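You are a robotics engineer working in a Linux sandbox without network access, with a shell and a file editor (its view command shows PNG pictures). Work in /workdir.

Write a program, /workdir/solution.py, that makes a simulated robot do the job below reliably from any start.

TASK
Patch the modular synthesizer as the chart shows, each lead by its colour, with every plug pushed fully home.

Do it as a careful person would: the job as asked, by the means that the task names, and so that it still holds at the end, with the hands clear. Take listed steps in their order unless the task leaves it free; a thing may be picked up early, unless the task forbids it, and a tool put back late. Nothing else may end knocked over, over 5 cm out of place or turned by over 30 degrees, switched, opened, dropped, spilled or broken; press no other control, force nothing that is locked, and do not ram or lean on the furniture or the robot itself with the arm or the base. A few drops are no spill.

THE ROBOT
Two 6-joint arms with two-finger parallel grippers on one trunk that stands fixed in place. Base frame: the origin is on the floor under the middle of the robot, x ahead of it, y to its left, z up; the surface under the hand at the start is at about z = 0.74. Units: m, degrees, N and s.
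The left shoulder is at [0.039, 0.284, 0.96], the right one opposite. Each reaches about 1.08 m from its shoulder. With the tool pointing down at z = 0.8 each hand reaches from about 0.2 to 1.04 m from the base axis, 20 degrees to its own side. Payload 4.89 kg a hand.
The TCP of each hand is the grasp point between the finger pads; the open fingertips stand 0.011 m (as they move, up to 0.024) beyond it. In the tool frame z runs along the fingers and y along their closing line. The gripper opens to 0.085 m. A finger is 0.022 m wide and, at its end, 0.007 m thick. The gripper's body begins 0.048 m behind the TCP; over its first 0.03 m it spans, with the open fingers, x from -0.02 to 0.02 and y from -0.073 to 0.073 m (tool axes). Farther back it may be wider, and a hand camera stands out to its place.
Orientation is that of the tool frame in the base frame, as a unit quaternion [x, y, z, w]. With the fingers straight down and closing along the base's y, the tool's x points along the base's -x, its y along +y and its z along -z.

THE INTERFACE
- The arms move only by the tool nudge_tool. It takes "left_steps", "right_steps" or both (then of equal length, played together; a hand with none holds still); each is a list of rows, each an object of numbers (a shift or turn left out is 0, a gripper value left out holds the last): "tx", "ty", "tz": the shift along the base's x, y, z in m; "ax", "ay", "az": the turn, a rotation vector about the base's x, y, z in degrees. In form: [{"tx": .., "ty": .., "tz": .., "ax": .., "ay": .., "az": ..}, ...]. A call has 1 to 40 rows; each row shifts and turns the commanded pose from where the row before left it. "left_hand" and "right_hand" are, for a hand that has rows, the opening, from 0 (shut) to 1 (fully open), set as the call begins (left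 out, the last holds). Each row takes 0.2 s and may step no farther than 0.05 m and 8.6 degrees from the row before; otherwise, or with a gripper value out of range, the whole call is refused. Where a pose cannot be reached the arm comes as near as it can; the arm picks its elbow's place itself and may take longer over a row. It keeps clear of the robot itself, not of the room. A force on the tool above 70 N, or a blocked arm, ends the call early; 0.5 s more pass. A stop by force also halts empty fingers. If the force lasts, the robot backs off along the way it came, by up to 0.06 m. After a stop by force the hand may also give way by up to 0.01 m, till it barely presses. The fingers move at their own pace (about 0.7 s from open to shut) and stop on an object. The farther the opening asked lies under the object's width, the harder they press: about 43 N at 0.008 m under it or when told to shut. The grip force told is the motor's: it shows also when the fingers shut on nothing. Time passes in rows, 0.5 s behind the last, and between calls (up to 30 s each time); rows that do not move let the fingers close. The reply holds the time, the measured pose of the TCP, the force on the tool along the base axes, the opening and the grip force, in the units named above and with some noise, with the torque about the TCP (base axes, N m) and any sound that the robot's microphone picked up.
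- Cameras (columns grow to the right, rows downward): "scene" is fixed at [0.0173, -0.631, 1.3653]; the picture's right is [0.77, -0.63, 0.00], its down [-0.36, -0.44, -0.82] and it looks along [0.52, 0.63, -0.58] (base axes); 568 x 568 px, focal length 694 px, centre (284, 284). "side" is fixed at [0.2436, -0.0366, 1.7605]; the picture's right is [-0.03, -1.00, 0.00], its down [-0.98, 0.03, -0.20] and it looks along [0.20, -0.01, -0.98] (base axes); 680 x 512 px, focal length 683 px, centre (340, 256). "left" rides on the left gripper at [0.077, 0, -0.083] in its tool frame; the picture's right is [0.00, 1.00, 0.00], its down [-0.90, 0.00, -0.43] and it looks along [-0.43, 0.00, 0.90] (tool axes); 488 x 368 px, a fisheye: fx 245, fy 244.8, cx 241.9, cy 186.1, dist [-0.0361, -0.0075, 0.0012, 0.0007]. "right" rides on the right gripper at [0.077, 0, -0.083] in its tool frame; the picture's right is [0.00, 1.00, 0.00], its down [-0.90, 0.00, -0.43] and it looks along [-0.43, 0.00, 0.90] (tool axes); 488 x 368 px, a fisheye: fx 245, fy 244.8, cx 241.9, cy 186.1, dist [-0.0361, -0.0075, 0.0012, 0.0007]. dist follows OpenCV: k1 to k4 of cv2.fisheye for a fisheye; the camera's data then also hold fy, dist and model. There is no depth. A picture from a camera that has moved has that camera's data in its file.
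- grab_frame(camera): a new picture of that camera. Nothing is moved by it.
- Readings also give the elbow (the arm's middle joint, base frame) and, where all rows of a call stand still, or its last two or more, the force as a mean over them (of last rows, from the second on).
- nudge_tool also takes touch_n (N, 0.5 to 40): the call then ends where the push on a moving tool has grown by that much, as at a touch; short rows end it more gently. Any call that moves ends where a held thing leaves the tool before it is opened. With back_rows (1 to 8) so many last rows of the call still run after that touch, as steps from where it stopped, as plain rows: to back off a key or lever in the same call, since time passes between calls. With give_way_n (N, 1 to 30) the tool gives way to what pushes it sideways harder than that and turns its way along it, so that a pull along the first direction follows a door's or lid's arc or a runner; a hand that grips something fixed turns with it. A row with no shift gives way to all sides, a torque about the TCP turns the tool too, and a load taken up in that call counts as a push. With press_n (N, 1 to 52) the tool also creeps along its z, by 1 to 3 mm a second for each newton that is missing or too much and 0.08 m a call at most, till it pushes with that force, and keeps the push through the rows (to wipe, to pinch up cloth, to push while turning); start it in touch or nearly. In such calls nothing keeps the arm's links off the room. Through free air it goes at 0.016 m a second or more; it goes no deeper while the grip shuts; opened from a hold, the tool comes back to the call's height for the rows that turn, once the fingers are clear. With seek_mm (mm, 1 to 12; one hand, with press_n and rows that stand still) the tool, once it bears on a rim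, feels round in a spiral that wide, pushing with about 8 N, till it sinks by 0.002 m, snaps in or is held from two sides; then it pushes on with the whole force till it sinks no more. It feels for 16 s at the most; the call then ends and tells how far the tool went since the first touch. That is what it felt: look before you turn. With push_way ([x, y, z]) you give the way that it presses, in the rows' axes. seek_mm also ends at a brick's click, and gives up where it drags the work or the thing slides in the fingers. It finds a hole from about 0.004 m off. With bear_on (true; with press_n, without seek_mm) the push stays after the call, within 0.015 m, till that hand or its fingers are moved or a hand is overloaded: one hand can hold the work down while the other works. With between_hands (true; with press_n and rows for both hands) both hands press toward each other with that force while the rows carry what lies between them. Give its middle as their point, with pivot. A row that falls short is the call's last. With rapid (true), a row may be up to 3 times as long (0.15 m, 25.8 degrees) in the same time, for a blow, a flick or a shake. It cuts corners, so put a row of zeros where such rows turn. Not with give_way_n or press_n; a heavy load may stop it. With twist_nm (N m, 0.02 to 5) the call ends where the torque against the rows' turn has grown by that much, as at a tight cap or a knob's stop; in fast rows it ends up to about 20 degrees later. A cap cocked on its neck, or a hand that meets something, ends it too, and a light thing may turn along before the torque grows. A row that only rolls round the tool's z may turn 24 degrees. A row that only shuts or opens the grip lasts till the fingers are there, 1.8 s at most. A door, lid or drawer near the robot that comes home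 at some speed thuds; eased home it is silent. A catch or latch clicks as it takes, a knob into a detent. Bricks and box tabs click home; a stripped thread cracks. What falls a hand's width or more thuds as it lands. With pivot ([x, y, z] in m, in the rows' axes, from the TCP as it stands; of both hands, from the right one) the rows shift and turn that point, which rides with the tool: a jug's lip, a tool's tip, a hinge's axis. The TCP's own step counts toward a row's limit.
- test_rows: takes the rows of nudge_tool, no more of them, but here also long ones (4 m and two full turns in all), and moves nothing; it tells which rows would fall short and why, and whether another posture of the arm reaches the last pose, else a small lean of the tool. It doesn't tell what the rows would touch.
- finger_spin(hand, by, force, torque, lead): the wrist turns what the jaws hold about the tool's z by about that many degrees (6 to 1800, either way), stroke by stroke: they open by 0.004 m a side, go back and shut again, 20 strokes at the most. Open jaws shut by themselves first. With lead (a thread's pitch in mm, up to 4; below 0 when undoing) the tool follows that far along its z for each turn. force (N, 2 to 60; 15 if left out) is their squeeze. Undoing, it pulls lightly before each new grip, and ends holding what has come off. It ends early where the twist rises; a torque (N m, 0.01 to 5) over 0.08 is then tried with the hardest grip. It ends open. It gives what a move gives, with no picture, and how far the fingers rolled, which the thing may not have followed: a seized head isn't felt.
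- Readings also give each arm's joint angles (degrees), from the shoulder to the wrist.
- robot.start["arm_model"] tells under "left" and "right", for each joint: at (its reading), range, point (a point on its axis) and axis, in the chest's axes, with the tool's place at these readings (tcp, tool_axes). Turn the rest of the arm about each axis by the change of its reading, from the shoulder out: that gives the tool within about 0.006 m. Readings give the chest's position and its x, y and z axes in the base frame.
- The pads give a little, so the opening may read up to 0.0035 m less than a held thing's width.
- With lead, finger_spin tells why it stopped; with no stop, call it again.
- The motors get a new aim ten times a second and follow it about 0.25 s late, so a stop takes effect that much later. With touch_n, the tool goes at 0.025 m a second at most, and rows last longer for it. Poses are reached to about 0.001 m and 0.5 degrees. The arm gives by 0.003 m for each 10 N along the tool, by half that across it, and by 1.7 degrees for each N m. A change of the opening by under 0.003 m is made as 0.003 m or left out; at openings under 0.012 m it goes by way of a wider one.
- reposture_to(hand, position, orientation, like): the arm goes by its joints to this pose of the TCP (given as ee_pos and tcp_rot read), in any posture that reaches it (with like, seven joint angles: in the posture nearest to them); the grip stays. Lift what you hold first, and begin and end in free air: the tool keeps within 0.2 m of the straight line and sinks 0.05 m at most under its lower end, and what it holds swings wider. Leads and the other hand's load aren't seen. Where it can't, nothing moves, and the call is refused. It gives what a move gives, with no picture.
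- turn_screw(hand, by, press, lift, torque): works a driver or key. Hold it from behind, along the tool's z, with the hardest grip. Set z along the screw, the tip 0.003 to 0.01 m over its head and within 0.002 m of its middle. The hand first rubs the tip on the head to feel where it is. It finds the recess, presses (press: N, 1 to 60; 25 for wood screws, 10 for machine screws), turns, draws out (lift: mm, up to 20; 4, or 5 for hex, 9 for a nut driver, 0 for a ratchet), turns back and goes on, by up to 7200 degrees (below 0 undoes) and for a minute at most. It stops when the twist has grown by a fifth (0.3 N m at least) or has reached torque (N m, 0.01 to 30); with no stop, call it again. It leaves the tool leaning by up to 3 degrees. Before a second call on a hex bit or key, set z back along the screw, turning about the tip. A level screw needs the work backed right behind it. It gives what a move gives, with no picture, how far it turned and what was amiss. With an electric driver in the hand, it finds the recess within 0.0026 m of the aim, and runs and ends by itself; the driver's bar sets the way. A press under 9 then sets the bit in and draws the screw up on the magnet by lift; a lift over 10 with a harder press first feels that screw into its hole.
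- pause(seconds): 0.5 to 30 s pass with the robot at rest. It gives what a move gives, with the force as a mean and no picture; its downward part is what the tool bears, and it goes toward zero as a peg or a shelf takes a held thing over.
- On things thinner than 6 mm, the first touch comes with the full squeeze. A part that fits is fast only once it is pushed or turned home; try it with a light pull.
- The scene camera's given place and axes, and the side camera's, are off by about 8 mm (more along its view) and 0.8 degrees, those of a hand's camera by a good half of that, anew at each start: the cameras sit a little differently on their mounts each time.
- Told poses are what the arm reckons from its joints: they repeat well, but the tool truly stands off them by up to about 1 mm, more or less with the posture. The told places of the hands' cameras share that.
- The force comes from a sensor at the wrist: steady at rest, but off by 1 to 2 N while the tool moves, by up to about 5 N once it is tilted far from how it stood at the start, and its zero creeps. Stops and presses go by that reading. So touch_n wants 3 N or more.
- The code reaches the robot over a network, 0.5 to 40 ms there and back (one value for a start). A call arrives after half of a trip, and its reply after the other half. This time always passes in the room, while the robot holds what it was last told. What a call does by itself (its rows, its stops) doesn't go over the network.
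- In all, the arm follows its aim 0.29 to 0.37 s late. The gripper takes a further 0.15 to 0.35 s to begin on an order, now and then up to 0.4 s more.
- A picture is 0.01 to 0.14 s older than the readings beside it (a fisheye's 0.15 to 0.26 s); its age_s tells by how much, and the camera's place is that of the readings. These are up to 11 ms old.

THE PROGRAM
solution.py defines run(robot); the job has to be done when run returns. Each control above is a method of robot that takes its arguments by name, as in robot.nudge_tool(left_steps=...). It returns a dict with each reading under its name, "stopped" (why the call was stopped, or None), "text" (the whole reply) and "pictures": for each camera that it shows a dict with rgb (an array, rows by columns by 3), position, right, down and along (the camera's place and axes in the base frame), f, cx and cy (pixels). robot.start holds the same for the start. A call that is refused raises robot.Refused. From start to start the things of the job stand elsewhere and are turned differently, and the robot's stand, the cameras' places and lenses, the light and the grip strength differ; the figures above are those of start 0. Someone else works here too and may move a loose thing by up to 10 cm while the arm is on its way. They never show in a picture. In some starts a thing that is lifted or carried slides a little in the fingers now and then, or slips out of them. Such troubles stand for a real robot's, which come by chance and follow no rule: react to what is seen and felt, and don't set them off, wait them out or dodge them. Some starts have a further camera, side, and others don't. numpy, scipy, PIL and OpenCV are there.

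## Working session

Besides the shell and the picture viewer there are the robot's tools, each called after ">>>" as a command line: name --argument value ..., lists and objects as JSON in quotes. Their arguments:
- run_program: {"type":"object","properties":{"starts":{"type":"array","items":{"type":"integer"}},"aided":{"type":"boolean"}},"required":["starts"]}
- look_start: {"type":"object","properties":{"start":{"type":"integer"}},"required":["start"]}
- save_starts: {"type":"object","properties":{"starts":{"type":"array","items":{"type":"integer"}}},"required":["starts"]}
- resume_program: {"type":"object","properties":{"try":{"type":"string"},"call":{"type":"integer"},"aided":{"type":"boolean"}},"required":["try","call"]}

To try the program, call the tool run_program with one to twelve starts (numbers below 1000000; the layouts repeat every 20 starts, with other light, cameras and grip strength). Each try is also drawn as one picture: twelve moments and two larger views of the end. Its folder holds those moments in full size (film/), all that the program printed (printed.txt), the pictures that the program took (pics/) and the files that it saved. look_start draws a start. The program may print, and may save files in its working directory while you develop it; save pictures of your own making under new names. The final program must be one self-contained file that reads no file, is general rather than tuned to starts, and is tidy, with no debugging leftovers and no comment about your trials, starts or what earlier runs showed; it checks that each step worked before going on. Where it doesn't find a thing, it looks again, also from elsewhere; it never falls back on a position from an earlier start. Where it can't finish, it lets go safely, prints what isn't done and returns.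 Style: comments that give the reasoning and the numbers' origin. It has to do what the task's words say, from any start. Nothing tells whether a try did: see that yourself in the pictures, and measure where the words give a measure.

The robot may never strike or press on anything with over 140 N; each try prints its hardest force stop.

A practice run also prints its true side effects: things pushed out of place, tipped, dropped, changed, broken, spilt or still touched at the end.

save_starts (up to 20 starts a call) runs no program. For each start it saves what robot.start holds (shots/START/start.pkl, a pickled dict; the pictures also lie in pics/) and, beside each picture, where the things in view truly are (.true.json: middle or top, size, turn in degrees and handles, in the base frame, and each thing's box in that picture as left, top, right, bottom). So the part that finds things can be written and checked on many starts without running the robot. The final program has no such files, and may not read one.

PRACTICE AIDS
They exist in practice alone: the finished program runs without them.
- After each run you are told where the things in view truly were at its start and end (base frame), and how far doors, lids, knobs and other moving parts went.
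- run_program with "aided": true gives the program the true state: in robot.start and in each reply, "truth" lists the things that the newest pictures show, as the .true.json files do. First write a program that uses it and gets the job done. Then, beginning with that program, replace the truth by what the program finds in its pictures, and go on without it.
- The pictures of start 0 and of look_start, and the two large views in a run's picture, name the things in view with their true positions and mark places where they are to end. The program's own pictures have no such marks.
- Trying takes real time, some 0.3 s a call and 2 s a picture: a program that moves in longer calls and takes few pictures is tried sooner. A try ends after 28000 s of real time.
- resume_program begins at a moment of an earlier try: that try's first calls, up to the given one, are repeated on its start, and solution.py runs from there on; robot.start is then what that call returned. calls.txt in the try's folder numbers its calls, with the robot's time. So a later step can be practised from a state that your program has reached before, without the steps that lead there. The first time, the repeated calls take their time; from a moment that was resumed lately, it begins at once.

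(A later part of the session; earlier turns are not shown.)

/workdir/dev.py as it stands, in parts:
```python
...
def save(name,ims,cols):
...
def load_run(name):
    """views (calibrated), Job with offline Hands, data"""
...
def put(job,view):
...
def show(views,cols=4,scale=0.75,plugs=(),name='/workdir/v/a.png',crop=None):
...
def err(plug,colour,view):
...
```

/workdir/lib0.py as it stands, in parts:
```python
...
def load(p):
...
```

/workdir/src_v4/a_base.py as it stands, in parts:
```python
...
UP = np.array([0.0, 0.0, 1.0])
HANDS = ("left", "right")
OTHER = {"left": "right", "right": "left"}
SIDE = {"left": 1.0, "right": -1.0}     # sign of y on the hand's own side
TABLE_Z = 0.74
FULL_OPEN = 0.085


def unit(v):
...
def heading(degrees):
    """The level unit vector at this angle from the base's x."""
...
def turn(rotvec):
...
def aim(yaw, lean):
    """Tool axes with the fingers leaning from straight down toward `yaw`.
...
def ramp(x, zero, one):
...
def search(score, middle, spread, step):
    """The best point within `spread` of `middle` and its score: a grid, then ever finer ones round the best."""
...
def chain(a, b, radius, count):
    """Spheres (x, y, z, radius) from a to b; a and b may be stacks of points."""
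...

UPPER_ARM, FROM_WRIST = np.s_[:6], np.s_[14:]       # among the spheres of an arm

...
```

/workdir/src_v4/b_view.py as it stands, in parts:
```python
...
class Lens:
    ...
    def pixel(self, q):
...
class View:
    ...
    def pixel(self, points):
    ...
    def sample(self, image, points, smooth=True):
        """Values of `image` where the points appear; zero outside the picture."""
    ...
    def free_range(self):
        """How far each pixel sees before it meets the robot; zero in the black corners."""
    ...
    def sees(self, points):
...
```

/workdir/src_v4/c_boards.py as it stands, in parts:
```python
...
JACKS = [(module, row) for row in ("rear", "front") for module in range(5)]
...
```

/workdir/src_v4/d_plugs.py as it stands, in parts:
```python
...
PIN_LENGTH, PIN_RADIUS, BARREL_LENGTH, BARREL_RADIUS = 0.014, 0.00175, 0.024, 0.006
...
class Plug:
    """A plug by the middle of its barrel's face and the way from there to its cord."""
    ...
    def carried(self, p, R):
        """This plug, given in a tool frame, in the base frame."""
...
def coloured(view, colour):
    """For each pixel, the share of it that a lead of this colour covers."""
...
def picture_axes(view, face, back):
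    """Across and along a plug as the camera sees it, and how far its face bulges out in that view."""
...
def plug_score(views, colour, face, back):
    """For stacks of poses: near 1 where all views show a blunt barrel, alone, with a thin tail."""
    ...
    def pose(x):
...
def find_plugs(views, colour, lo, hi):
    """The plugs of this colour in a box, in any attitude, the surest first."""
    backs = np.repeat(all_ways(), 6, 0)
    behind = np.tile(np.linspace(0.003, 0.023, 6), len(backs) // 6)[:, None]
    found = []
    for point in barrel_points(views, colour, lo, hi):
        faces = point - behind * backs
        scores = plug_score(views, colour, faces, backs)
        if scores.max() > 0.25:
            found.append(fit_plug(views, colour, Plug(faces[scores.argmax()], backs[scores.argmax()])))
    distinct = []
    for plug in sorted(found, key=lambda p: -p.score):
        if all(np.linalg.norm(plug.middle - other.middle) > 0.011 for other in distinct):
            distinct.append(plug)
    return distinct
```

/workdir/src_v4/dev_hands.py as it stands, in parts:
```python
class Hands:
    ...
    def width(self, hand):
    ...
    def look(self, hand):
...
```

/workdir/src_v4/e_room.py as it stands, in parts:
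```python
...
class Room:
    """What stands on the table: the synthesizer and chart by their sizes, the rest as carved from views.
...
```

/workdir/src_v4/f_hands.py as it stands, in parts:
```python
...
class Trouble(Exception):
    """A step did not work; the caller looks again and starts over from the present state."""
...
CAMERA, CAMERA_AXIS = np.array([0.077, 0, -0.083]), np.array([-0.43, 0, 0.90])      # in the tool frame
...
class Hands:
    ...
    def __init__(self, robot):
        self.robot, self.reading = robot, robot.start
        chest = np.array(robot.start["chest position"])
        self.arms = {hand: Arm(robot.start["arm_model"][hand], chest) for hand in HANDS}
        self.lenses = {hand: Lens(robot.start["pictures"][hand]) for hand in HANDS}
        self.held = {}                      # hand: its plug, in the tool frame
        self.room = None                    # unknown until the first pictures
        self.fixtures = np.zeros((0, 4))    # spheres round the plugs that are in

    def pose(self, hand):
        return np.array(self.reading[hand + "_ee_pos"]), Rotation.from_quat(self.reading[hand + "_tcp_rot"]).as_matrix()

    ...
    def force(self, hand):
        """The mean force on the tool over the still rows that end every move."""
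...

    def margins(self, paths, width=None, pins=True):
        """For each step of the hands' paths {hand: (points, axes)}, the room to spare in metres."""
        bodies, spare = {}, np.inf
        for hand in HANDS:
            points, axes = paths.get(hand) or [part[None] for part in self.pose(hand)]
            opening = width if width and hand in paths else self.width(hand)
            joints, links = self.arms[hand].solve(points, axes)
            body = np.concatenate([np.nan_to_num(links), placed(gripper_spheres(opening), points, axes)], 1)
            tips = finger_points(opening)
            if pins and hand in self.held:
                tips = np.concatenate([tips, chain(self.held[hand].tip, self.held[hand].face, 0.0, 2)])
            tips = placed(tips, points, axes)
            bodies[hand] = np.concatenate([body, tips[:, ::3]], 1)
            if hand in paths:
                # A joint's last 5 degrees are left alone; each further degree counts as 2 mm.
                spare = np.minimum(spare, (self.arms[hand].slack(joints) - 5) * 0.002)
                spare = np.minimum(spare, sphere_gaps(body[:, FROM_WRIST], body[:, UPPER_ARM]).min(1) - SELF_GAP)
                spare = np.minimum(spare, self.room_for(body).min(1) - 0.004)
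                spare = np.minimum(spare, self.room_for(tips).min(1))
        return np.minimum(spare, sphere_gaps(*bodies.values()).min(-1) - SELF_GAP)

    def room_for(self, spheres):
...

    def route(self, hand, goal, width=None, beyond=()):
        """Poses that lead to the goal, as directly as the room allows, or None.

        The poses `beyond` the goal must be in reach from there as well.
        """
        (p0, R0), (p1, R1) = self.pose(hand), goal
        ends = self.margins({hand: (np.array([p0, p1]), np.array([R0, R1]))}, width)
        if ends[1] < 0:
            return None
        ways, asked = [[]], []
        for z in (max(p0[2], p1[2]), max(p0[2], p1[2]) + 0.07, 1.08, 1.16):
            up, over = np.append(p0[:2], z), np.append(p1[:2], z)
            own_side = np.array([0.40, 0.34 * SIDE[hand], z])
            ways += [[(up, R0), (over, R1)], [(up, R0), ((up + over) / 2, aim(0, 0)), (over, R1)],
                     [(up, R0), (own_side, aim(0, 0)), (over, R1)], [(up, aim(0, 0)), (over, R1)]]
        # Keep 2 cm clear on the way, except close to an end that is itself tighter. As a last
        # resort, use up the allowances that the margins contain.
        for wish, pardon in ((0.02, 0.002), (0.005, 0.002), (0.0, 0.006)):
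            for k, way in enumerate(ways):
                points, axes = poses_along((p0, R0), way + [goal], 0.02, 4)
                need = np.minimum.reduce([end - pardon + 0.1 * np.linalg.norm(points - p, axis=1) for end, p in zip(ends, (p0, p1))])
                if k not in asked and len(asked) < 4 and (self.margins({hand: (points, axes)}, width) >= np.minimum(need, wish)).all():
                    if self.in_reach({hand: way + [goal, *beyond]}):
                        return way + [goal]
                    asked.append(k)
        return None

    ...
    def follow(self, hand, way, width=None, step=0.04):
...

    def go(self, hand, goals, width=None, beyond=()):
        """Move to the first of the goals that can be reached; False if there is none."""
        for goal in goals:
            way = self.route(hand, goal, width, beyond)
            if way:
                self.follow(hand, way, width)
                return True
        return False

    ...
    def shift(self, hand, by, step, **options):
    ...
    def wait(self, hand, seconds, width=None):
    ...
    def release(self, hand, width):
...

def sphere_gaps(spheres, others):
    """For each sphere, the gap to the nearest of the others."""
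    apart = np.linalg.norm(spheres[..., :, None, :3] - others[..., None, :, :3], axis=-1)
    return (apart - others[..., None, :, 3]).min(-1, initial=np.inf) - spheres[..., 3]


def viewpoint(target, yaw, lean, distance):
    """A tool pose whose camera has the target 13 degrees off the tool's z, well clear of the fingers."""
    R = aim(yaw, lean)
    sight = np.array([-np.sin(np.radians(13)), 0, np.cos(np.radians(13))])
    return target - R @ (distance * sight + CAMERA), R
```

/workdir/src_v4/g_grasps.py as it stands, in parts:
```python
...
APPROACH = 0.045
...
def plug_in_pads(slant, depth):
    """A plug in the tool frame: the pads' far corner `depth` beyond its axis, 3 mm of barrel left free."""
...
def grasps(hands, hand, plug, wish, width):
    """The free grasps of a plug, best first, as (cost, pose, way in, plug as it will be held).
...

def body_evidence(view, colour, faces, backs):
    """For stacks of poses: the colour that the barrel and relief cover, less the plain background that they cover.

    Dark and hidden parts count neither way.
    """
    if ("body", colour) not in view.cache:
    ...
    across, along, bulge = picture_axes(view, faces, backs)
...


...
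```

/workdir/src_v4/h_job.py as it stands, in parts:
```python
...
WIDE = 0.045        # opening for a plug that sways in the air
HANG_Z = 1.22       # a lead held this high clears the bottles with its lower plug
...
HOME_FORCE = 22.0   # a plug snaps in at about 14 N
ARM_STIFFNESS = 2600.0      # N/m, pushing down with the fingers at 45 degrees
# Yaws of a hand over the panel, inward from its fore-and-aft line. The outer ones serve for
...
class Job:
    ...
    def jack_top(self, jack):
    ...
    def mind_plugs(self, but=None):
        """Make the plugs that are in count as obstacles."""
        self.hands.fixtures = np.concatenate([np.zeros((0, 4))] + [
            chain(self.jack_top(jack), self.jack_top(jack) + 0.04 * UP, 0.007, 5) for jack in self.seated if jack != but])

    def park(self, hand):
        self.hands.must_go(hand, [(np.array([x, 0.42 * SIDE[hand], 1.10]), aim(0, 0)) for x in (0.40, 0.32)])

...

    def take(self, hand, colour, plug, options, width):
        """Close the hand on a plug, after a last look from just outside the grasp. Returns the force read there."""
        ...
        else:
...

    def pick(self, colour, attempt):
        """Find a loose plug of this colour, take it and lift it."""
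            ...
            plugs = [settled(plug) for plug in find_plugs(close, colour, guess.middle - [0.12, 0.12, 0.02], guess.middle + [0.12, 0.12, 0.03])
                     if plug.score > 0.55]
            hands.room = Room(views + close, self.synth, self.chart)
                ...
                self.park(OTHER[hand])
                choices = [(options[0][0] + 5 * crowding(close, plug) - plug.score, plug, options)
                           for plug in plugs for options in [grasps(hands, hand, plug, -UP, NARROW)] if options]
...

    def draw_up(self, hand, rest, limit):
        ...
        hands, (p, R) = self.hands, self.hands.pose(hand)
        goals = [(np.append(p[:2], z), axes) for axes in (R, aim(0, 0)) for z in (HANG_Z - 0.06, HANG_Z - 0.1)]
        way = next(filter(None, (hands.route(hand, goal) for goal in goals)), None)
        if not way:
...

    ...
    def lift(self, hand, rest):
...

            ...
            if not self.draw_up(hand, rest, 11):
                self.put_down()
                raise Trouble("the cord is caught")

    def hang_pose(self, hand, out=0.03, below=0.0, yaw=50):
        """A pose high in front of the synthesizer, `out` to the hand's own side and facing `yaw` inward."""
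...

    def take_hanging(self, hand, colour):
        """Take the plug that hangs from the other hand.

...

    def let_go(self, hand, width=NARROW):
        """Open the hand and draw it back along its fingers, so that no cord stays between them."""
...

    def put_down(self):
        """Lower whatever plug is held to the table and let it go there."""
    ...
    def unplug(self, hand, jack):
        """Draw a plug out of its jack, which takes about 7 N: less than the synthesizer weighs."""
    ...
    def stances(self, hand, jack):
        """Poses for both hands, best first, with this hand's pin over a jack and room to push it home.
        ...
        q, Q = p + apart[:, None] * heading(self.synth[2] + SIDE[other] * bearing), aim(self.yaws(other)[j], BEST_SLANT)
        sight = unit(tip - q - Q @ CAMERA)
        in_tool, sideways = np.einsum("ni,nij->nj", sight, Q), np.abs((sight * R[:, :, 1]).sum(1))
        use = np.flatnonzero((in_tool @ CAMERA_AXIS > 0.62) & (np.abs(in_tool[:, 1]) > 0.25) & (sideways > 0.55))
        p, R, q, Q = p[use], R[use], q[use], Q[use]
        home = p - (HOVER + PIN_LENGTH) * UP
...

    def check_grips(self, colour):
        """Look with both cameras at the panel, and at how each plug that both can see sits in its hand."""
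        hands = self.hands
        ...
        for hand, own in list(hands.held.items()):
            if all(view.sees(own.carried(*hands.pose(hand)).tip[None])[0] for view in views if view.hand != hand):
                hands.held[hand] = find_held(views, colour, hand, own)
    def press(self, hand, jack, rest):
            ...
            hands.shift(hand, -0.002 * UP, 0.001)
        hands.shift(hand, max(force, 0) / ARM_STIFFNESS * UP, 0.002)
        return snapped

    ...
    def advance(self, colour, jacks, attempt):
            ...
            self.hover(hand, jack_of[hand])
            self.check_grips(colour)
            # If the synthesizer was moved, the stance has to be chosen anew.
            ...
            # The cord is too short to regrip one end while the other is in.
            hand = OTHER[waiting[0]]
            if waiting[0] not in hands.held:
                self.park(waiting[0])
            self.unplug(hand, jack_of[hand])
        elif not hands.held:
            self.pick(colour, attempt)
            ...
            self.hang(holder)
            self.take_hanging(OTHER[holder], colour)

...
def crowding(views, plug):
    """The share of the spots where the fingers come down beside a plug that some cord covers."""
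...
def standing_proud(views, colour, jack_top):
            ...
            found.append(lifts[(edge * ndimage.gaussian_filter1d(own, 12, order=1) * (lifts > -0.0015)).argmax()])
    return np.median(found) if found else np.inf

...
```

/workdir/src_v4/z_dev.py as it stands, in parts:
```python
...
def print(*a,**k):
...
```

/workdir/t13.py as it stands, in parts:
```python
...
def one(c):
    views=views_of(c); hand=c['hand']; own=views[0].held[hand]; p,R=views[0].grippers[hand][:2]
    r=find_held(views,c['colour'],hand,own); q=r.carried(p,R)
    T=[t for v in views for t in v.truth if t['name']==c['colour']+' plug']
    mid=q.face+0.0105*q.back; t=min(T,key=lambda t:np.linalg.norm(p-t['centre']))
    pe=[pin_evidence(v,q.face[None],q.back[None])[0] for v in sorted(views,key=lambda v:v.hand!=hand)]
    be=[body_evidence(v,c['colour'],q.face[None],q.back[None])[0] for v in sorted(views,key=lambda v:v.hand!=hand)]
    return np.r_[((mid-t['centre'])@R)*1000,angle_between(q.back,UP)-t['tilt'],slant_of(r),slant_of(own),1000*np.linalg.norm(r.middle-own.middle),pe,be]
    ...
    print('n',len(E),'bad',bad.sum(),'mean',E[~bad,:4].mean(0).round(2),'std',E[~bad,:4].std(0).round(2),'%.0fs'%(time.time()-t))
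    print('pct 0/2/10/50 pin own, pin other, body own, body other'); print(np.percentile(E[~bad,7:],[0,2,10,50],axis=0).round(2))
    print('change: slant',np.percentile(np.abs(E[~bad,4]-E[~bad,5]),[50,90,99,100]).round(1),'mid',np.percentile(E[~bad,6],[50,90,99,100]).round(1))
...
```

View /workdir/v/a.png

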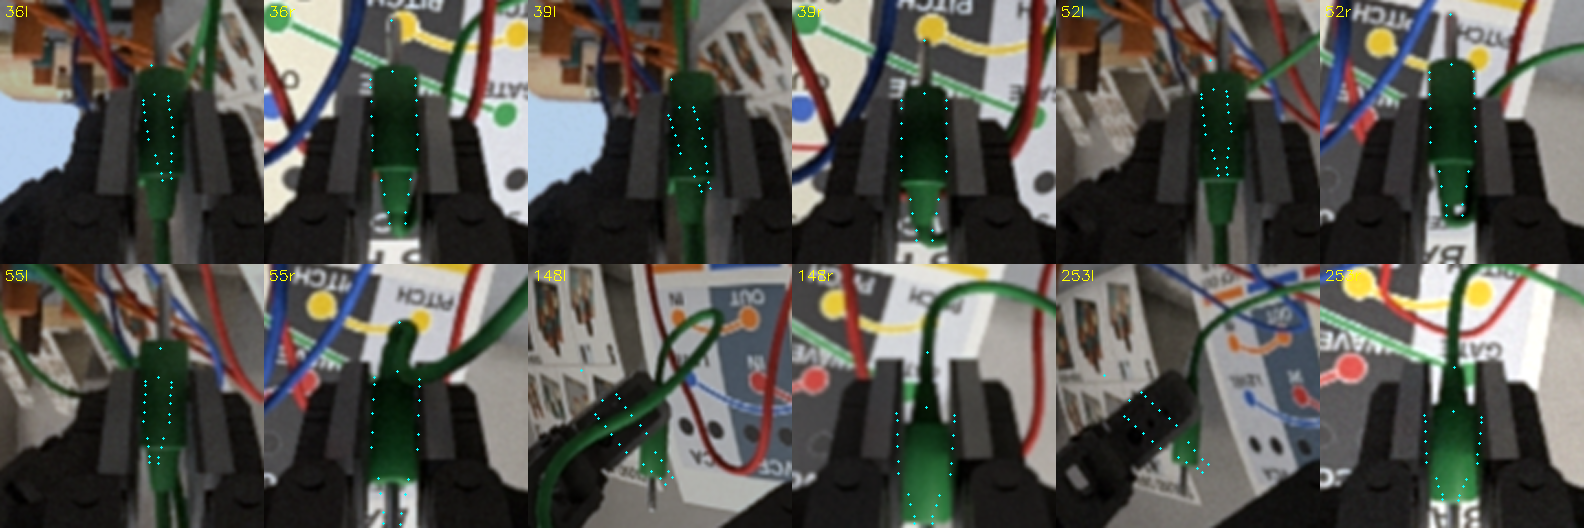

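```bash
cd /workdir && python3 - <<'E'
import re
s=open('src/g_grasps.py').read()
a=s.index('def body_evidence'); 
s=s[:a]+'''def in_clear_view(points, p, R):
    """Whether the camera of a hand at this pose has the points in its picture, beside its fingers and their plug."""
    sight = np.einsum("...i,...ij->...j", unit(points - p - R @ CAMERA), R)
    return (sight @ CAMERA_AXIS > 0.62) & (np.abs(sight[..., 1]) > 0.25)


def body_evidence(view, colour, faces, backs, from_side):
    """For stacks of poses: the colour that the barrel and relief cover, less the plain background that they cover.

    Dark parts count neither way, nor do those behind a finger, where the cord may cross in front.
    """
    if ("body", colour) not in view.cache:
        share, clear = coloured(view, colour), cv2.dilate(view.free_range(), np.ones((3, 3))) > 0.3
        view.cache["body", colour] = (share - (1 - share) * ramp(view.rgb.max(-1), 0.4, 0.6) * clear).astype(np.float32)
    s, a = np.array([(s, a) for s in np.arange(0.001, 0.042, 0.002) for a in np.arange(-0.005, 0.006, 0.002)
                     if abs(a) < np.interp(s, [0.0239, 0.024, 0.035], [0.006, 0.0045, 0.0029])], np.float32).T[..., None]
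    rounding = np.sqrt(1 - (a / BARREL_RADIUS) ** 2) * (2 * s / BARREL_LENGTH - 1) * (s < BARREL_LENGTH)
    across, along, bulge = picture_axes(view, faces, backs)
    points = faces[:, None] + s * backs[:, None] + a * across[:, None] + rounding * (bulge * along)[:, None]
    length = np.abs((backs * along).sum(-1)) + 0.3 * bulge[:, 0] / BARREL_RADIUS
    distance = np.linalg.norm(faces + BARREL_LENGTH / 2 * backs - view.eye, axis=1)
    evidence = view.sample(view.cache["body", colour], points) * (view.sees(points) if from_side else 1)
    return length * (distance.mean() / distance) ** 2 * evidence.mean(1)


def pin_evidence(view, colour, faces, backs):
    """For stacks of poses: near 1 where an edge runs along each side of the bare metal pin; below 0 on a cord."""
    if "slope" not in view.cache:
        down, right = np.gradient(np.log(cv2.GaussianBlur(view.rgb.mean(-1), (0, 0), 0.7) + 0.15))
        view.cache["slope"] = (np.dstack([right, down]) / (np.hypot(right, down) + 0.06)[..., None]).astype(np.float32)
    across = picture_axes(view, faces, backs)[0]
    axis = faces[:, None] - np.linspace(0.003, PIN_LENGTH - 0.002, 7)[:, None] * backs[:, None]
    along = unit(view.pixel(axis[:, 0]) - view.pixel(axis[:, -1]))[:, None]
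    edges = []
    for side in (-PIN_RADIUS, PIN_RADIUS):
        slope = view.sample(view.cache["slope"], axis + side * across[:, None])
        edges.append(np.abs((slope * along[..., ::-1] * [1, -1]).sum(-1)) - np.abs((slope * along).sum(-1)))
    cord = ramp(view.sample(coloured(view, colour), axis), 0.5, 0.9)
    return ((np.minimum(*edges) + np.mean(edges, axis=0)) / 2 * (1 - cord) - cord).mean(1)


def find_held(views, colour, hand, own):
    """A held plug in the tool frame, sought round where it was.

    It mostly slides and turns in the pads' plane, but the soft pads also let it lean a few
    degrees out of it. The fingers hide most of the barrel, so the pin settles where the tip is.
    """
    def poses(x):
        backs = turn(x[:, 3:4] * [0, 1, 0]) @ unit(own.back * [1, 0, 1]) + x[:, 4:] * [0, 1, 0]
        return own.middle * [1, 0, 1] + x[:, :3] - BARREL_LENGTH / 2 * backs, unit(backs)

    def score(x):
        faces, backs = poses(x)
        # Between two looks it seldom slides over 4 mm or turns over 12 degrees, but it can.
        moved = (x[:, 0] ** 2 + x[:, 2] ** 2) / 0.004 ** 2 + (x[:, 3] / 0.2) ** 2
        total = -0.02 * np.log1p(moved) - 0.01 * (x[:, 1] / 0.001) ** 2 - 0.01 * (x[:, 4] / 0.05) ** 2
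        for view in views:
            p, R, _ = view.grippers[hand]
            placed_plugs = (p + faces @ R.T).astype(np.float32), (backs @ R.T).astype(np.float32)
            total += body_evidence(view, colour, *placed_plugs, view.hand != hand) + 0.2 * pin_evidence(view, colour, *placed_plugs)
        return total

    rough, _ = search(score, np.zeros(5), (0.014, 0, 0.014, 0.84, 0), (0.002, 0.0004, 0.002, 0.12, 0.02))
    best, value = search(score, rough, (0.0024, 0, 0.0024, 0.18, 0.06), (0.0012, 0.001, 0.0012, 0.06, 0.06))
    return Plug(*(v[0] for v in poses(best[None])), value / len(views))
'''
open('src/g_grasps.py','w').write(s)
s=open('t13.py').read()
s=s.replace("r=find_held(views,c['colour'],hand,own); q","use=[v for v in views if v.hand==hand or in_clear_view(own.carried(p,R).middle,*v.grippers[v.hand][:2])]\n    r=find_held(use,c['colour'],hand,own); q")
s=s.replace("pin_evidence(v,q","pin_evidence(v,c['colour'],q").replace("q.back[None])[0] for v in sorted(views,key=lambda v:v.hand!=hand)]\n    return","q.back[None],v.hand!=hand)[0] for v in sorted(views,key=lambda v:v.hand!=hand)]\n    return").replace("pe,be]","pe,be,len(use),plug_score([v for v in views if v.hand==hand],c['colour'],q.face[None],q.back[None])]")
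s=s.replace("print('pct","print('single',(E[:,11]==1).sum(),E[(E[:,11]==1)&~bad,:4].std(0)); print('pct")
open('t13.py','w').write(s)
E
python3 t13.py
```

```text
n 265 bad 8 mean [ 0.39 -0.03 -0.35  0.27] std [0.61 0.53 0.68 1.02] 172s
single 10 [0.8627 0.1523 0.7145 0.6594]
pct 0/2/10/50 pin own, pin other, body own, body other
[[-0.27 -0.    0.55 -0.05  1.    0.  ]
 [ 0.11  0.15  0.68  0.01  2.    0.18]
 [ 0.22  0.26  0.73  0.04  2.    0.3 ]
 [ 0.48  0.49  0.82  0.11  2.    0.92]]
change: slant [ 1.3  4.7 20.1 37. ] mid [1.  2.5 4.5 7.6]
36 028_start6 140 right [ 3.65  0.15 -5.73 34.18 80.67 45.    5.81  0.3   0.08  0.76  0.11  1.    0.2 ]
39 028_start6 146 right [  8.06  -0.02 -13.17  38.83  86.25  45.     8.53   0.1   -0.1    0.69   0.09   1.     0.56]
52 028_start6 208 right [-0.29  0.09  0.94 30.58 75.94 45.    4.71  0.49 -0.35  0.8   0.33  1.    0.95]
55 028_start6 229 right [  15.84   -0.96   -8.71 -118.64   97.86   45.     17.11    0.21    0.      0.66    0.01    1.      0.52]
148 034_start12 59 right [  10.53   -0.96    9.13 -179.39   45.     45.      9.63    0.5     0.56    0.62    0.22    2.      0.21]
159 034_start12 147 right [  8.09  -1.1  -14.69  35.42  82.39  45.    16.48   0.4    0.     0.72   0.     1.     0.92]
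202 034_start18 124 right [ 4.49 -0.07 -6.11  3.55 48.87 45.    7.09  0.39  0.03  0.82  0.03  1.    0.3 ]
253 034_start8 67 right [  15.39   -0.99    3.17 -149.82   75.51   45.      9.57    0.22    0.37    0.65    0.11    2.      0.22]
```

```bash
cd /workdir && cat > t12.py <<'E'
exec(open('dev.py').read())
ims=[]
for run,k,c in (('034_start8',63,[0.467,-0.239,0.746]),('034_start12',54,[0.41,-0.376,0.746]),('034_start12',161,[0.316,0,0.746])):
    vs,job=load_run(run); views=vs[k-3:k]; c=np.array(c)
    plugs=find_plugs(views,'green',c-[.12,.12,.02],c+[.12,.12,.03])
    for q in plugs: print(run,q.face.round(3),'%.2f'%q.score,err(q,'green',views[0]))
    for v in vs[k-9:k-3]: pass
    show(views,3,2.4,plugs=plugs[:3],crop=(c,110),name='/workdir/v/t.png')
    a=cv2.imread('/workdir/v/t.png')[:,:,::-1]
    m=[cv2.resize(cv2.getRectSubPix(coloured(v,'green'),(110,110),tuple(map(float,np.round(v.pixel(c))))),None,fx=2.4,fy=2.4)*255 for v in views]
    ims.append(np.hstack([a,np.dstack([np.hstack(m)]*3)]))
save('/workdir/v/a.png',ims,1)
E
python3 t12.py
```

```text
034_start8 [ 0.421 -0.265  0.746] 0.99 err [-0.  -0.3 -0.1] tilt 89/90
034_start8 [ 0.429 -0.226  0.746] 0.99 err [-0.3 -1.3 -0.3] tilt 89/90
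034_start12 [ 0.378 -0.353  0.745] 0.99 err [ 0.4 -0.5 -0.9] tilt 89/90
034_start12 [ 0.398 -0.318  0.745] 0.99 err [-0.1 -0.5 -1. ] tilt 89/90
034_start12 [ 0.401 -0.321  0.746] 0.46 err [-0.4  1.9  8.6] tilt 31/90
034_start12 [0.282 0.018 0.747] 0.99 err [-1.  -0.3  0.9] tilt 89/90
034_start12 [ 0.311 -0.     0.738] 0.63 err [11.3 -7.6 -3.4] tilt 62/90
034_start12 [0.354 0.026 0.763] 0.60 err [-6.8  1.9  7. ] tilt 169/90
034_start12 [0.293 0.017 0.768] 0.41 err [ 5.7 -0.8 14.2] tilt 138/90
034_start12 [0.285 0.01  0.724] 0.39 err [  0.1  -4.8 -14.2] tilt 45/90
034_start12 [0.371 0.018 0.715] 0.26 err [  7.9  -4.9 -20.1] tilt 2/90
```

View /workdir/v/a.png

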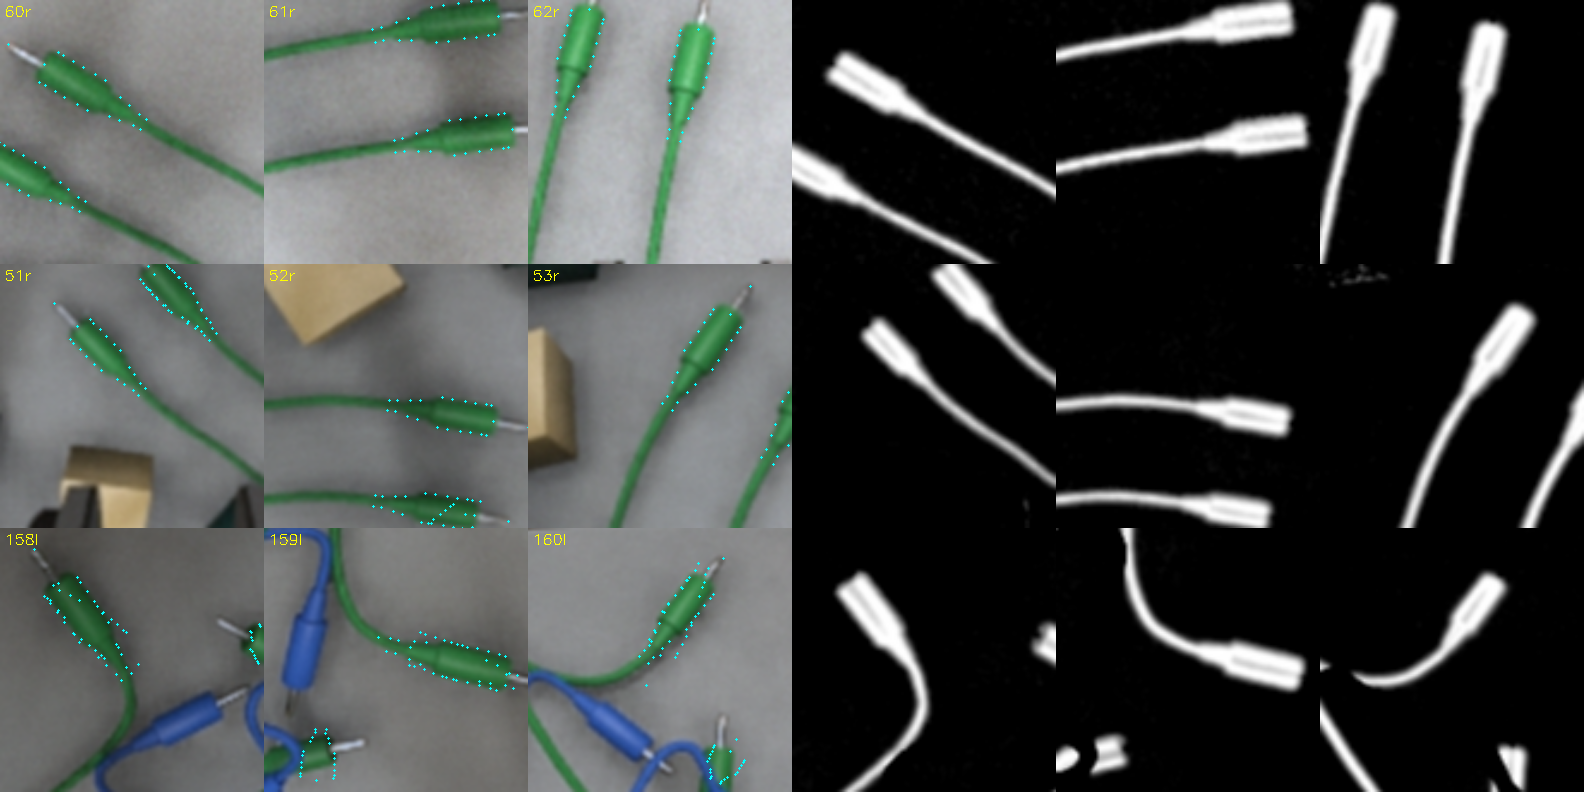

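```bash
cd /workdir && python3 - <<'E'
def sub(f,a,b):
    s=open(f).read(); assert s.count(a)==1,(f,a,s.count(a)); open(f,'w').write(s.replace(a,b))
sub('src/d_plugs.py','''    distinct = []
    for plug in sorted(found, key=lambda p: -p.score):
        if all(np.linalg.norm(plug.middle - other.middle) > 0.011 for other in distinct):
            distinct.append(plug)
    return distinct''','''    # A weaker fit on a surer one's body is the same plug again, often the wrong way round.
    distinct, taken = [], np.zeros((0, 4))
    for plug in sorted(found, key=lambda p: -p.score):
        if sphere_gaps(np.append(plug.middle, 0.0)[None], taken)[0] > 0:
            distinct.append(plug)
            taken = np.concatenate([taken, chain(plug.face, plug.face + 0.04 * plug.back, 0.010, 9)])
    return distinct''')
H='src/f_hands.py'
s=open(H).read(); a=s.index('def sphere_gaps'); b=s.index('def viewpoint'); gaps=s[a:b]; open(H,'w').write(s[:a]+s[b:])
sub('src/a_base.py','UPPER_ARM, FROM_WRIST =',gaps+'UPPER_ARM, FROM_WRIST =')
sub('src/a_base.py','FULL_OPEN = 0.085\n','FULL_OPEN = 0.085\nNO_SPHERES = np.zeros((0, 4))\n')
sub('src/d_plugs.py','[], np.zeros((0, 4))','[], NO_SPHERES')
sub(H,'self.fixtures = np.zeros((0, 4))    #','self.fixtures = NO_SPHERES          #')
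sub(H,'def margins(self, paths, width=None, pins=True):\n        """For each step of the hands\' paths {hand: (points, axes)}, the room to spare in metres."""',
 'def margins(self, paths, width=None, pins=True, avoid=NO_SPHERES):\n        """For each step of the hands\' paths {hand: (points, axes)}, the room to spare in metres."""')
sub(H,'''                spare = np.minimum(spare, self.room_for(tips).min(1))
''','''                spare = np.minimum(spare, self.room_for(tips).min(1))
                spare = np.minimum(spare, sphere_gaps(bodies[hand], avoid).min(1))
''')
sub(H,'def route(self, hand, goal, width=None, beyond=()):','def route(self, hand, goal, width=None, beyond=(), avoid=NO_SPHERES):')
sub(H,'np.array([R0, R1]))}, width)','np.array([R0, R1]))}, width, avoid=avoid)')
sub(H,'''                if k not in asked and len(asked) < 4 and (self.margins({hand: (points, axes)}, width) >= np.minimum(need, wish)).all():
''','''                if k in asked or len(asked) == 4:
                    continue
                if (self.margins({hand: (points, axes)}, width, avoid=avoid) >= np.minimum(need, wish)).all():
''')
sub(H,'def go(self, hand, goals, width=None, beyond=()):','def go(self, hand, goals, width=None, beyond=(), avoid=NO_SPHERES):')
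sub(H,'self.route(hand, goal, width, beyond)','self.route(hand, goal, width, beyond, avoid)')
J='src/h_job.py'
sub(J,'[np.zeros((0, 4))] + [','[NO_SPHERES] + [')
E
cat > t12.py <<'E'
exec(open('dev.py').read())
vs,job=load_run('034_start18'); H=job.hands
job.hands.room=Room(vs[0:6],job.synth,job.chart)
put(job,vs[110])
for x in (0.35,0.42):
  for hand in HANDS:
    job.synth=np.array([x+0.17,0,0]); p,R=job.hang_pose(OTHER[hand]); H.reading[OTHER[hand]+'_ee_pos']=p; H.reading[OTHER[hand]+'_tcp_rot']=Rotation.from_matrix(R).as_quat(); H.held={}
    top=p; guess=top+0.05*heading(50*SIDE[hand])-0.25*UP
    mid=(top+guess)/2; lead=chain(np.append(mid[:2],top[2]),np.append(mid[:2],guess[2]),0.08,9)
    print(x,hand)
    for yaw in (130,110,90,70,50,30,10,-10):
        row=[]
        for lean in (38,48,60,75):
            for d in (0.23,0.27):
                q,Q=viewpoint(guess,-SIDE[hand]*yaw,lean,d)
                row.append('%4.0f/%-4.0f'%(1000*H.margins({hand:(q[None],Q[None])},WIDE)[0],1000*H.margins({hand:(q[None],Q[None])},WIDE,avoid=lead)[0]))
        print('%4d'%yaw,*row)
E
python3 t12.py
```

```text
0.35 left
 130   73/-6     88/25     74/14     67/47     48/33     42/42     14/14     11/11  
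 110   66/-9     94/22     93/10    100/44     79/30     67/67     31/31     24/24  
  90   53/-15    80/17     63/5      68/39     51/25     57/57     45/45     42/42  
  70   38/-22    62/10     40/-2     43/32     18/18     25/25    -10/-10    18/18  
  50   23/-30    50/2      32/-10    31/24      6/6      -1/-1    -86/-86  -806/-806
  30   10/-38    32/-7     39/-18    39/15     19/1      15/15      3/3      -3/-3  
  10   -4/-46     4/-15    32/-26    46/7      44/-7     44/32     31/14     20/20  
 -10  -23/-52   -19/-21    19/-32    28/1      32/-13    30/25      0/0       1/1   
0.35 right
 130   69/-6     68/25     67/14     66/47     48/33     42/42     14/14     11/11  
 110   64/-9     71/22     70/10     69/44     67/30     67/67     31/31     24/24  
  90   56/-15    81/17     63/5      68/39     51/25     57/57     18/18     17/17  
  70   46/-22    62/10     40/-2     43/32     18/18     25/25    -10/-10    18/18  
  50   35/-30    55/2      32/-10    31/24      6/6      -1/-1    -86/-86  -806/-806
  30   25/-38    44/-7     39/-18    39/15     19/1      15/15      3/3      -3/-3  
  10    8/-46    13/-15    43/-26    52/7      44/-7     44/32     31/14     20/20  
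 -10  -14/-52   -17/-21    24/-32    29/1      32/-13    30/25      0/0       1/1   
0.42 left
 130   73/-6     85/25     72/14     66/47     47/33     42/42     14/14     11/11  
 110   66/-9     94/22    105/10    101/44     81/30     70/68     34/34     26/26  
  90   53/-15    80/17     78/5      82/39     66/25     71/64     61/46     55/55  
  70   38/-22    65/10     53/-2     53/32     31/18     32/32      8/8      15/15  
  50   23/-30    50/2      42/-10    39/24     17/10     11/11    -19/-19   -83/-83 
  30   10/-38    32/-7     46/-18    44/15     25/1      19/19      8/8      -2/-2  
  10   -4/-46     4/-15    32/-26    46/7      47/-7     45/32     40/14     36/36  
 -10  -23/-52   -19/-21    19/-32    28/1      37/-13    34/25      6/6       2/2   
0.42 right
 130   69/-6     67/25     66/14     66/47     47/33     42/42     14/14     11/11  
 110   64/-9     66/22     66/10     66/44     66/30     68/68     34/34     26/26  
  90   56/-15    78/17     78/5      82/39     66/25     71/64     35/35     12/12  
  70   46/-22    74/10     53/-2     53/32     31/18     32/32      8/8      15/15  
  50   35/-30    63/2      42/-10    39/24     17/10     11/11    -19/-19   -83/-83 
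  30   25/-38    44/-7     46/-18    44/15     25/1      19/19      8/8      -2/-2  
  10    8/-46    13/-15    43/-26    52/7      47/-7     45/32     40/14     36/36  
 -10  -14/-52   -17/-21    24/-32    29/1      37/-13    34/25      6/6       2/2   
```

```bash
cd /workdir && python3 - <<'E'
def sub(f,a,b):
    s=open(f).read(); assert s.count(a)==1,(f,a,s.count(a)); open(f,'w').write(s.replace(a,b))
J='src/h_job.py'
sub(J,'''[(np.array([x, 0.42 * SIDE[hand], 1.10]), aim(0, 0)) for x in (0.40, 0.32)])''','''[(np.array([x, y * SIDE[hand], 1.10]), aim(0, 0)) for y in (0.52, 0.42) for x in (0.40, 0.32)])''')
s=open(J).read(); a=s.index('    def take(self'); b=s.index('    def pick(self')
s=s[:a]+'''    def take(self, hand, colour, plug, options, width, stand_off=APPROACH, avoid=NO_SPHERES):
        """Close the hand on a plug, after a last look from just outside the grasp. Returns the force read there.

        The hand keeps out of the spheres to `avoid` till it is `stand_off` from the grasp.
        """
        hands = self.hands
        for _, (p, R), way_in, own in options[:12] + options[12::8]:
            if hands.go(hand, [(p - stand_off * way_in, R)], width, [(p, R)], avoid):
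                break
        else:
            raise Trouble(f"no free way to the {colour} plug")
        if stand_off > APPROACH:
            hands.follow(hand, [(p - APPROACH * way_in, R)], step=0.015)
        # A hanging plug creeps by some millimetres as its cord relaxes.
        steps = np.stack(np.meshgrid(np.arange(-8, 9), np.arange(-8, 9)), -1).reshape(-1, 2)
        drifts = 0.001 * steps @ np.linalg.svd(way_in[None])[2][1:]
        scores = plug_score([hands.look(hand)], colour, plug.face + drifts, np.tile(plug.back, (len(drifts), 1)))
        best = (scores - 0.04 * np.linalg.norm(steps, axis=1)).argmax()
        if scores[best] > 0.35:
            if steps[best].any():
                hands.shift(hand, drifts[best], 0.01)
            rest = hands.force(hand)
            hands.shift(hand, APPROACH * way_in, 0.005, touch_n=8)
            hands.wait(hand, 1.0, 0.0)
            if 0.010 < hands.width(hand) < 0.014:
                hands.held[hand] = own
                return rest
            hands.release(hand, width)
        hands.shift(hand, p - stand_off * way_in - hands.pose(hand)[0], 0.01)
        raise Trouble(f"the {hand} hand missed the {colour} plug" if scores[best] > 0.35 else f"the {colour} plug has moved")

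'''+s[b:]
a=s.index('    def take_hanging(self'); b=s.index('    def let_go(self')
s=s[:a]+'''    def take_hanging(self, hand, colour, attempt):
        """Take the plug that hangs from the other hand.

        The cord keeps some of its last bend, so it may bow out by 7 cm and the plug may point
        any way; end-on it is not recognised.
        """
        hands, views = self.hands, []
        top = hands.pose(OTHER[hand])[0] + 0.025 * heading(50 * SIDE[hand])
        guess = top + 0.025 * heading(50 * SIDE[hand]) - 0.25 * UP
        for yaw in (105, 35, 70, 130, 0):
            if not hands.go(hand, [viewpoint(guess, -SIDE[hand] * yaw, lean, d) for lean in (48, 60, 75) for d in (0.27, 0.24)],
                            WIDE, avoid=chain(top, top - 0.25 * UP, 0.08, 9)):
                continue
            hands.wait(hand, 2.0)
            views.append(hands.look(hand))
            plugs = find_plugs(views, colour, guess - 0.11, guess + 0.11)
            if plugs and plugs[0].score > (0.8 if len(views) < 4 else 0.55):
                options = grasps(hands, hand, plugs[0], heading(-SIDE[hand] * (55, 95, 25)[attempt % 3]), WIDE)
                return self.take(hand, colour, plugs[0], options, WIDE, 0.1, chain(top, plugs[0].middle, 0.05, 12))
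        raise Trouble(f"saw no {colour} plug hanging")

'''+s[b:]
open(J,'w').write(s)
sub(J,'self.take_hanging(OTHER[holder], colour)','self.take_hanging(OTHER[holder], colour, attempt)')
sub(J,'''                     if plug.score > 0.55]''','''                     if plug.score > (0.8 if attempt < 2 else 0.55)]''')
sub(J,'5 * crowding(close, plug) - plug.score,','5 * crowding(close, plug) - 3 * plug.score,')
sub(J,'''        goals = [(np.append(p[:2], z), axes) for axes in (R, aim(0, 0)) for z in (HANG_Z - 0.06, HANG_Z - 0.1)]
''','''        goals = [(np.append(p[:2] + share * (self.hang_pose(hand)[0] - p)[:2], z), axes)
                 for share in (0, 0.5, 1) for axes in (R, aim(0, 0)) for z in (HANG_Z - 0.06, HANG_Z - 0.1)]
''')
sub(J,'''        sight = unit(tip - q - Q @ CAMERA)
        in_tool, sideways = np.einsum("ni,nij->nj", sight, Q), np.abs((sight * R[:, :, 1]).sum(1))
        use = np.flatnonzero((in_tool @ CAMERA_AXIS > 0.62) & (np.abs(in_tool[:, 1]) > 0.25) & (sideways > 0.55))
''','''        sideways = np.abs((unit(tip - q - Q @ CAMERA) * R[:, :, 1]).sum(1))
        use = np.flatnonzero(in_clear_view(tip, q, Q) & (sideways > 0.55))
''')
sub(J,'''    def check_grips(self, colour):
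        """Look with both cameras at the panel, and at how each plug that both can see sits in its hand."""''','''    def check_grips(self, colour, inserting):
        """Look with both cameras at the panel, and at how each plug that both can see sits in its hand."""''')
sub(J,'''            if all(view.sees(own.carried(*hands.pose(hand)).tip[None])[0] for view in views if view.hand != hand):''','''            if hand == inserting or in_clear_view(own.carried(*hands.pose(hand)).middle, *hands.pose(OTHER[hand])):''')
sub(J,'self.check_grips(colour)','self.check_grips(colour, hand)')
sub(J,'''        hands.shift(hand, max(force, 0) / ARM_STIFFNESS * UP, 0.002)
''','''        # Ease off to a light push and no further, since any pull lifts the plug off its seat.
        for _ in range(2):
            hands.shift(hand, max((hands.force(hand) - rest)[2] - 3, 0) / ARM_STIFFNESS * UP, 0.002)
''')
sub(J,'ARM_STIFFNESS = 2600.0      # N/m, pushing down with the fingers at 45 degrees','ARM_STIFFNESS = 3600.0      # N/m at the most, pushing down with the fingers at 45 degrees')
sub(J,'''            hand = OTHER[waiting[0]]
            if waiting[0] not in hands.held:
                self.park(waiting[0])
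            self.unplug(hand, jack_of[hand])
''','''            self.put_down()
            self.park(waiting[0])
            self.unplug(OTHER[waiting[0]], jack_of[OTHER[waiting[0]]])
''')
sub(J,'return np.median(found) if found else np.inf','return sorted(found)[(len(found) - 1) // 2] if found else np.inf     # a foot in shadow reads too high')
E
cat > t12.py <<'E'
exec(open('dev.py').read())
vs,job=load_run('034_start12'); H=job.hands
job.hands.room=Room(vs[0:6],job.synth,job.chart); put(job,vs[147])
H.held={h:plug_in_pads(48,0.009)[0] for h in HANDS}
print(job.synth)
for top,r in ((0.04,0.007),(0.03,0.006),(0.02,0.006)):
    out=[]
    for hand,jack in (('left',(0,'rear')),('left',(1,'rear')),('left',(2,'rear')),('right',(3,'rear')),('right',(4,'rear')),('left',(0,'front')),('right',(1,'front')),('right',(2,'front')),('left',(3,'front')),('right',(4,'front'))):
        H.fixtures=np.concatenate([chain(job.jack_top(j),job.jack_top(j)+top*UP,r,5) for j in JACKS if j!=jack])
        S=job.stances(hand,jack); out.append('%d%s:%d'%(jack[0],jack[1][0],len(S))+str(sorted({int(round(np.degrees(np.arctan2(-s[hand][1][0,1],s[hand][1][1,1]))-job.synth[2])) for s in S})))
    print(top,*out)
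E
python3 t12.py
```

```text
[ 0.528  -0.0566  3.9985]
0.04 0r:26[-110, -95, -80] 1r:0[] 2r:0[] 3r:0[] 4r:0[] 0f:253[-110, -95, -80, -65, -50, -35, -20, -5, 10, 25] 1f:133[-25, -10, 5, 20] 2f:133[-25, -10, 5, 20] 3f:110[-20, -5, 10, 25] 4f:150[-25, -10, 5, 50, 65]
0.03 0r:48[-110, -95, -80, -65] 1r:7[-95] 2r:0[] 3r:0[] 4r:0[] 0f:253[-110, -95, -80, -65, -50, -35, -20, -5, 10, 25] 1f:170[-25, -10, 5, 20, 35] 2f:170[-25, -10, 5, 20, 35] 3f:142[-35, -20, -5, 10, 25] 4f:150[-25, -10, 5, 50, 65]
0.02 0r:224[-110, -95, -80, -65, -50, -35, -5, 10, 25, 40] 1r:197[-110, -95, -80, -65, -50, -35, -5, 10, 25, 40] 2r:165[-80, -50, -35, -5, 10, 25, 40] 3r:112[-40, -25, -10, 5] 4r:107[-40, -25, -10, 50] 0f:269[-110, -95, -80, -65, -50, -35, -20, -5, 10, 25, 40] 1f:254[-40, -25, -10, 5, 20, 35, 50, 65, 80] 2f:218[-40, -25, -10, 5, 20, 35, 50] 3f:199[-80, -65, -50, -35, -20, -5, 10, 25] 4f:166[-40, -25, -10, 5, 50, 65]
```

```bash
cd /workdir && python3 tr.py 034_start12 right 962 975 | cut -c1-150; python3 tr.py 034_start12 left 966 972| cut -c1-150; grep -n -B3 -A2 thud runs/034_start6/log.txt | cut -c1-140; python3 - <<'E'
import pickle
d=pickle.load(open('/workdir/runs/034_start12/views.pkl','rb'))
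for n in range(964,975):
    c=d['calls'][n]; print(n,c[0],list(c[1]),c[2]['text'][:100].replace('\n',' ') if c[0]=='test_rows' else '')
E
```

```text
962 11 {} d [0. 0. 0.] pos [ 0.3237 -0.019   1.0977] F [-1.8, -0.1, -0.9] w 0.0448  
965 10 {'right_hand': 0.53} d [  12.4  -15.4 -132.6] pos [ 0.3364 -0.0345  0.9651] F [-1.1, 0.6, -1.9] w 0.0448  
967 11 {'touch_n': 8} d [ 40.7  -4.5 -18.7] pos [ 0.3771 -0.0397  0.9459] F [-0.8, 1.1, -2.2] w 0.0448  
968 6 {'right_hand': 0.0} d [0. 0. 0.] pos [ 0.3771 -0.0397  0.946 ] F [-0.8, 1.0, -2.1] w 0.012  
969 0 {'left_hand': 0.53} d [0. 0. 0.] pos [ 0.3771 -0.0397  0.946 ] F [-0.9, 1.0, -2.1] w 0.012  ['heard: thud']
970 0 {} d [0. 0. 0.] pos [ 0.3771 -0.0397  0.946 ] F [-0.6, 1.0, -2.0] w 0.012  
972 0 {} d [0. 0. 0.] pos [ 0.3773 -0.0397  0.9459] F [-0.8, 0.9, -2.0] w 0.012  
974 3 {} d [ 0.   0.  19.5] pos [ 0.3771 -0.0393  0.9653] F [-1.3, 0.5, -2.7] w 0.012  
975 3 {} d [ 0.2 -0.4 19.5] pos [ 0.377  -0.0395  0.9855] F [-0.8, 0.9, -2.5] w 0.012  
967 0 {'touch_n': 8} d [0. 0. 0.] pos [0.3577 0.0305 1.2203] F [0.3, 0.5, 0.2] w 0.012  
968 0 {'right_hand': 0.0} d [0. 0. 0.] pos [0.3576 0.0305 1.2203] F [0.2, 0.3, 0.1] w 0.012  
969 6 {'left_hand': 0.53} d [0. 0. 0.] pos [0.3576 0.0305 1.2203] F [0.1, 0.4, 0.2] w 0.0448  ['heard: thud']
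970 6 {} d [-27.4  32.4  42.5] pos [0.3306 0.0629 1.2621] F [0.6, 0.4, -0.3] w 0.0448  
972 12 {} d [  69.4  357.1 -162.1] pos [0.3999 0.4196 1.1006] F [-1.2, -0.4, 0.0] w 0.0448  
14-   ASIDE [0.   0.   0.02] [ 3.75  3.21 -2.7 ]
15-     up c266 [ 0.42 -0.12  1.16] [ 0.2  0.  -0.6]
16- take c278 v56 blue left [0.439 0.026 0.882] 0.88 err [ 0.8 -1.5  0.5] tilt 5/2 cost -1.26 slant 45 skew 0
17:   [call 289 ['heard: thud']]
18- take c302 v59 blue right [ 0.4   -0.025  0.964] 0.90 err [-0.5  0.5 -0.7] tilt 19/17 cost -1.26 slant 45 skew 0
19-   held v60 l [12.8 -0.6 28.6] slant 49 lat -0 s 0.54 err [-0.5  0.  -0.4] tilt 4/3
964 test_rows ['right_steps'] every row is in reach
965 nudge_tool ['right_steps', 'right_hand'] 
966 grab_frame ['camera'] 
967 nudge_tool ['right_steps', 'touch_n'] 
968 nudge_tool ['right_steps', 'right_hand'] 
969 nudge_tool ['left_steps', 'left_hand'] 
970 nudge_tool ['left_steps'] 
971 test_rows ['left_steps'] every row is in reach
972 nudge_tool ['left_steps'] 
973 test_rows ['right_steps'] every row is in reach
974 nudge_tool ['right_steps'] 
```

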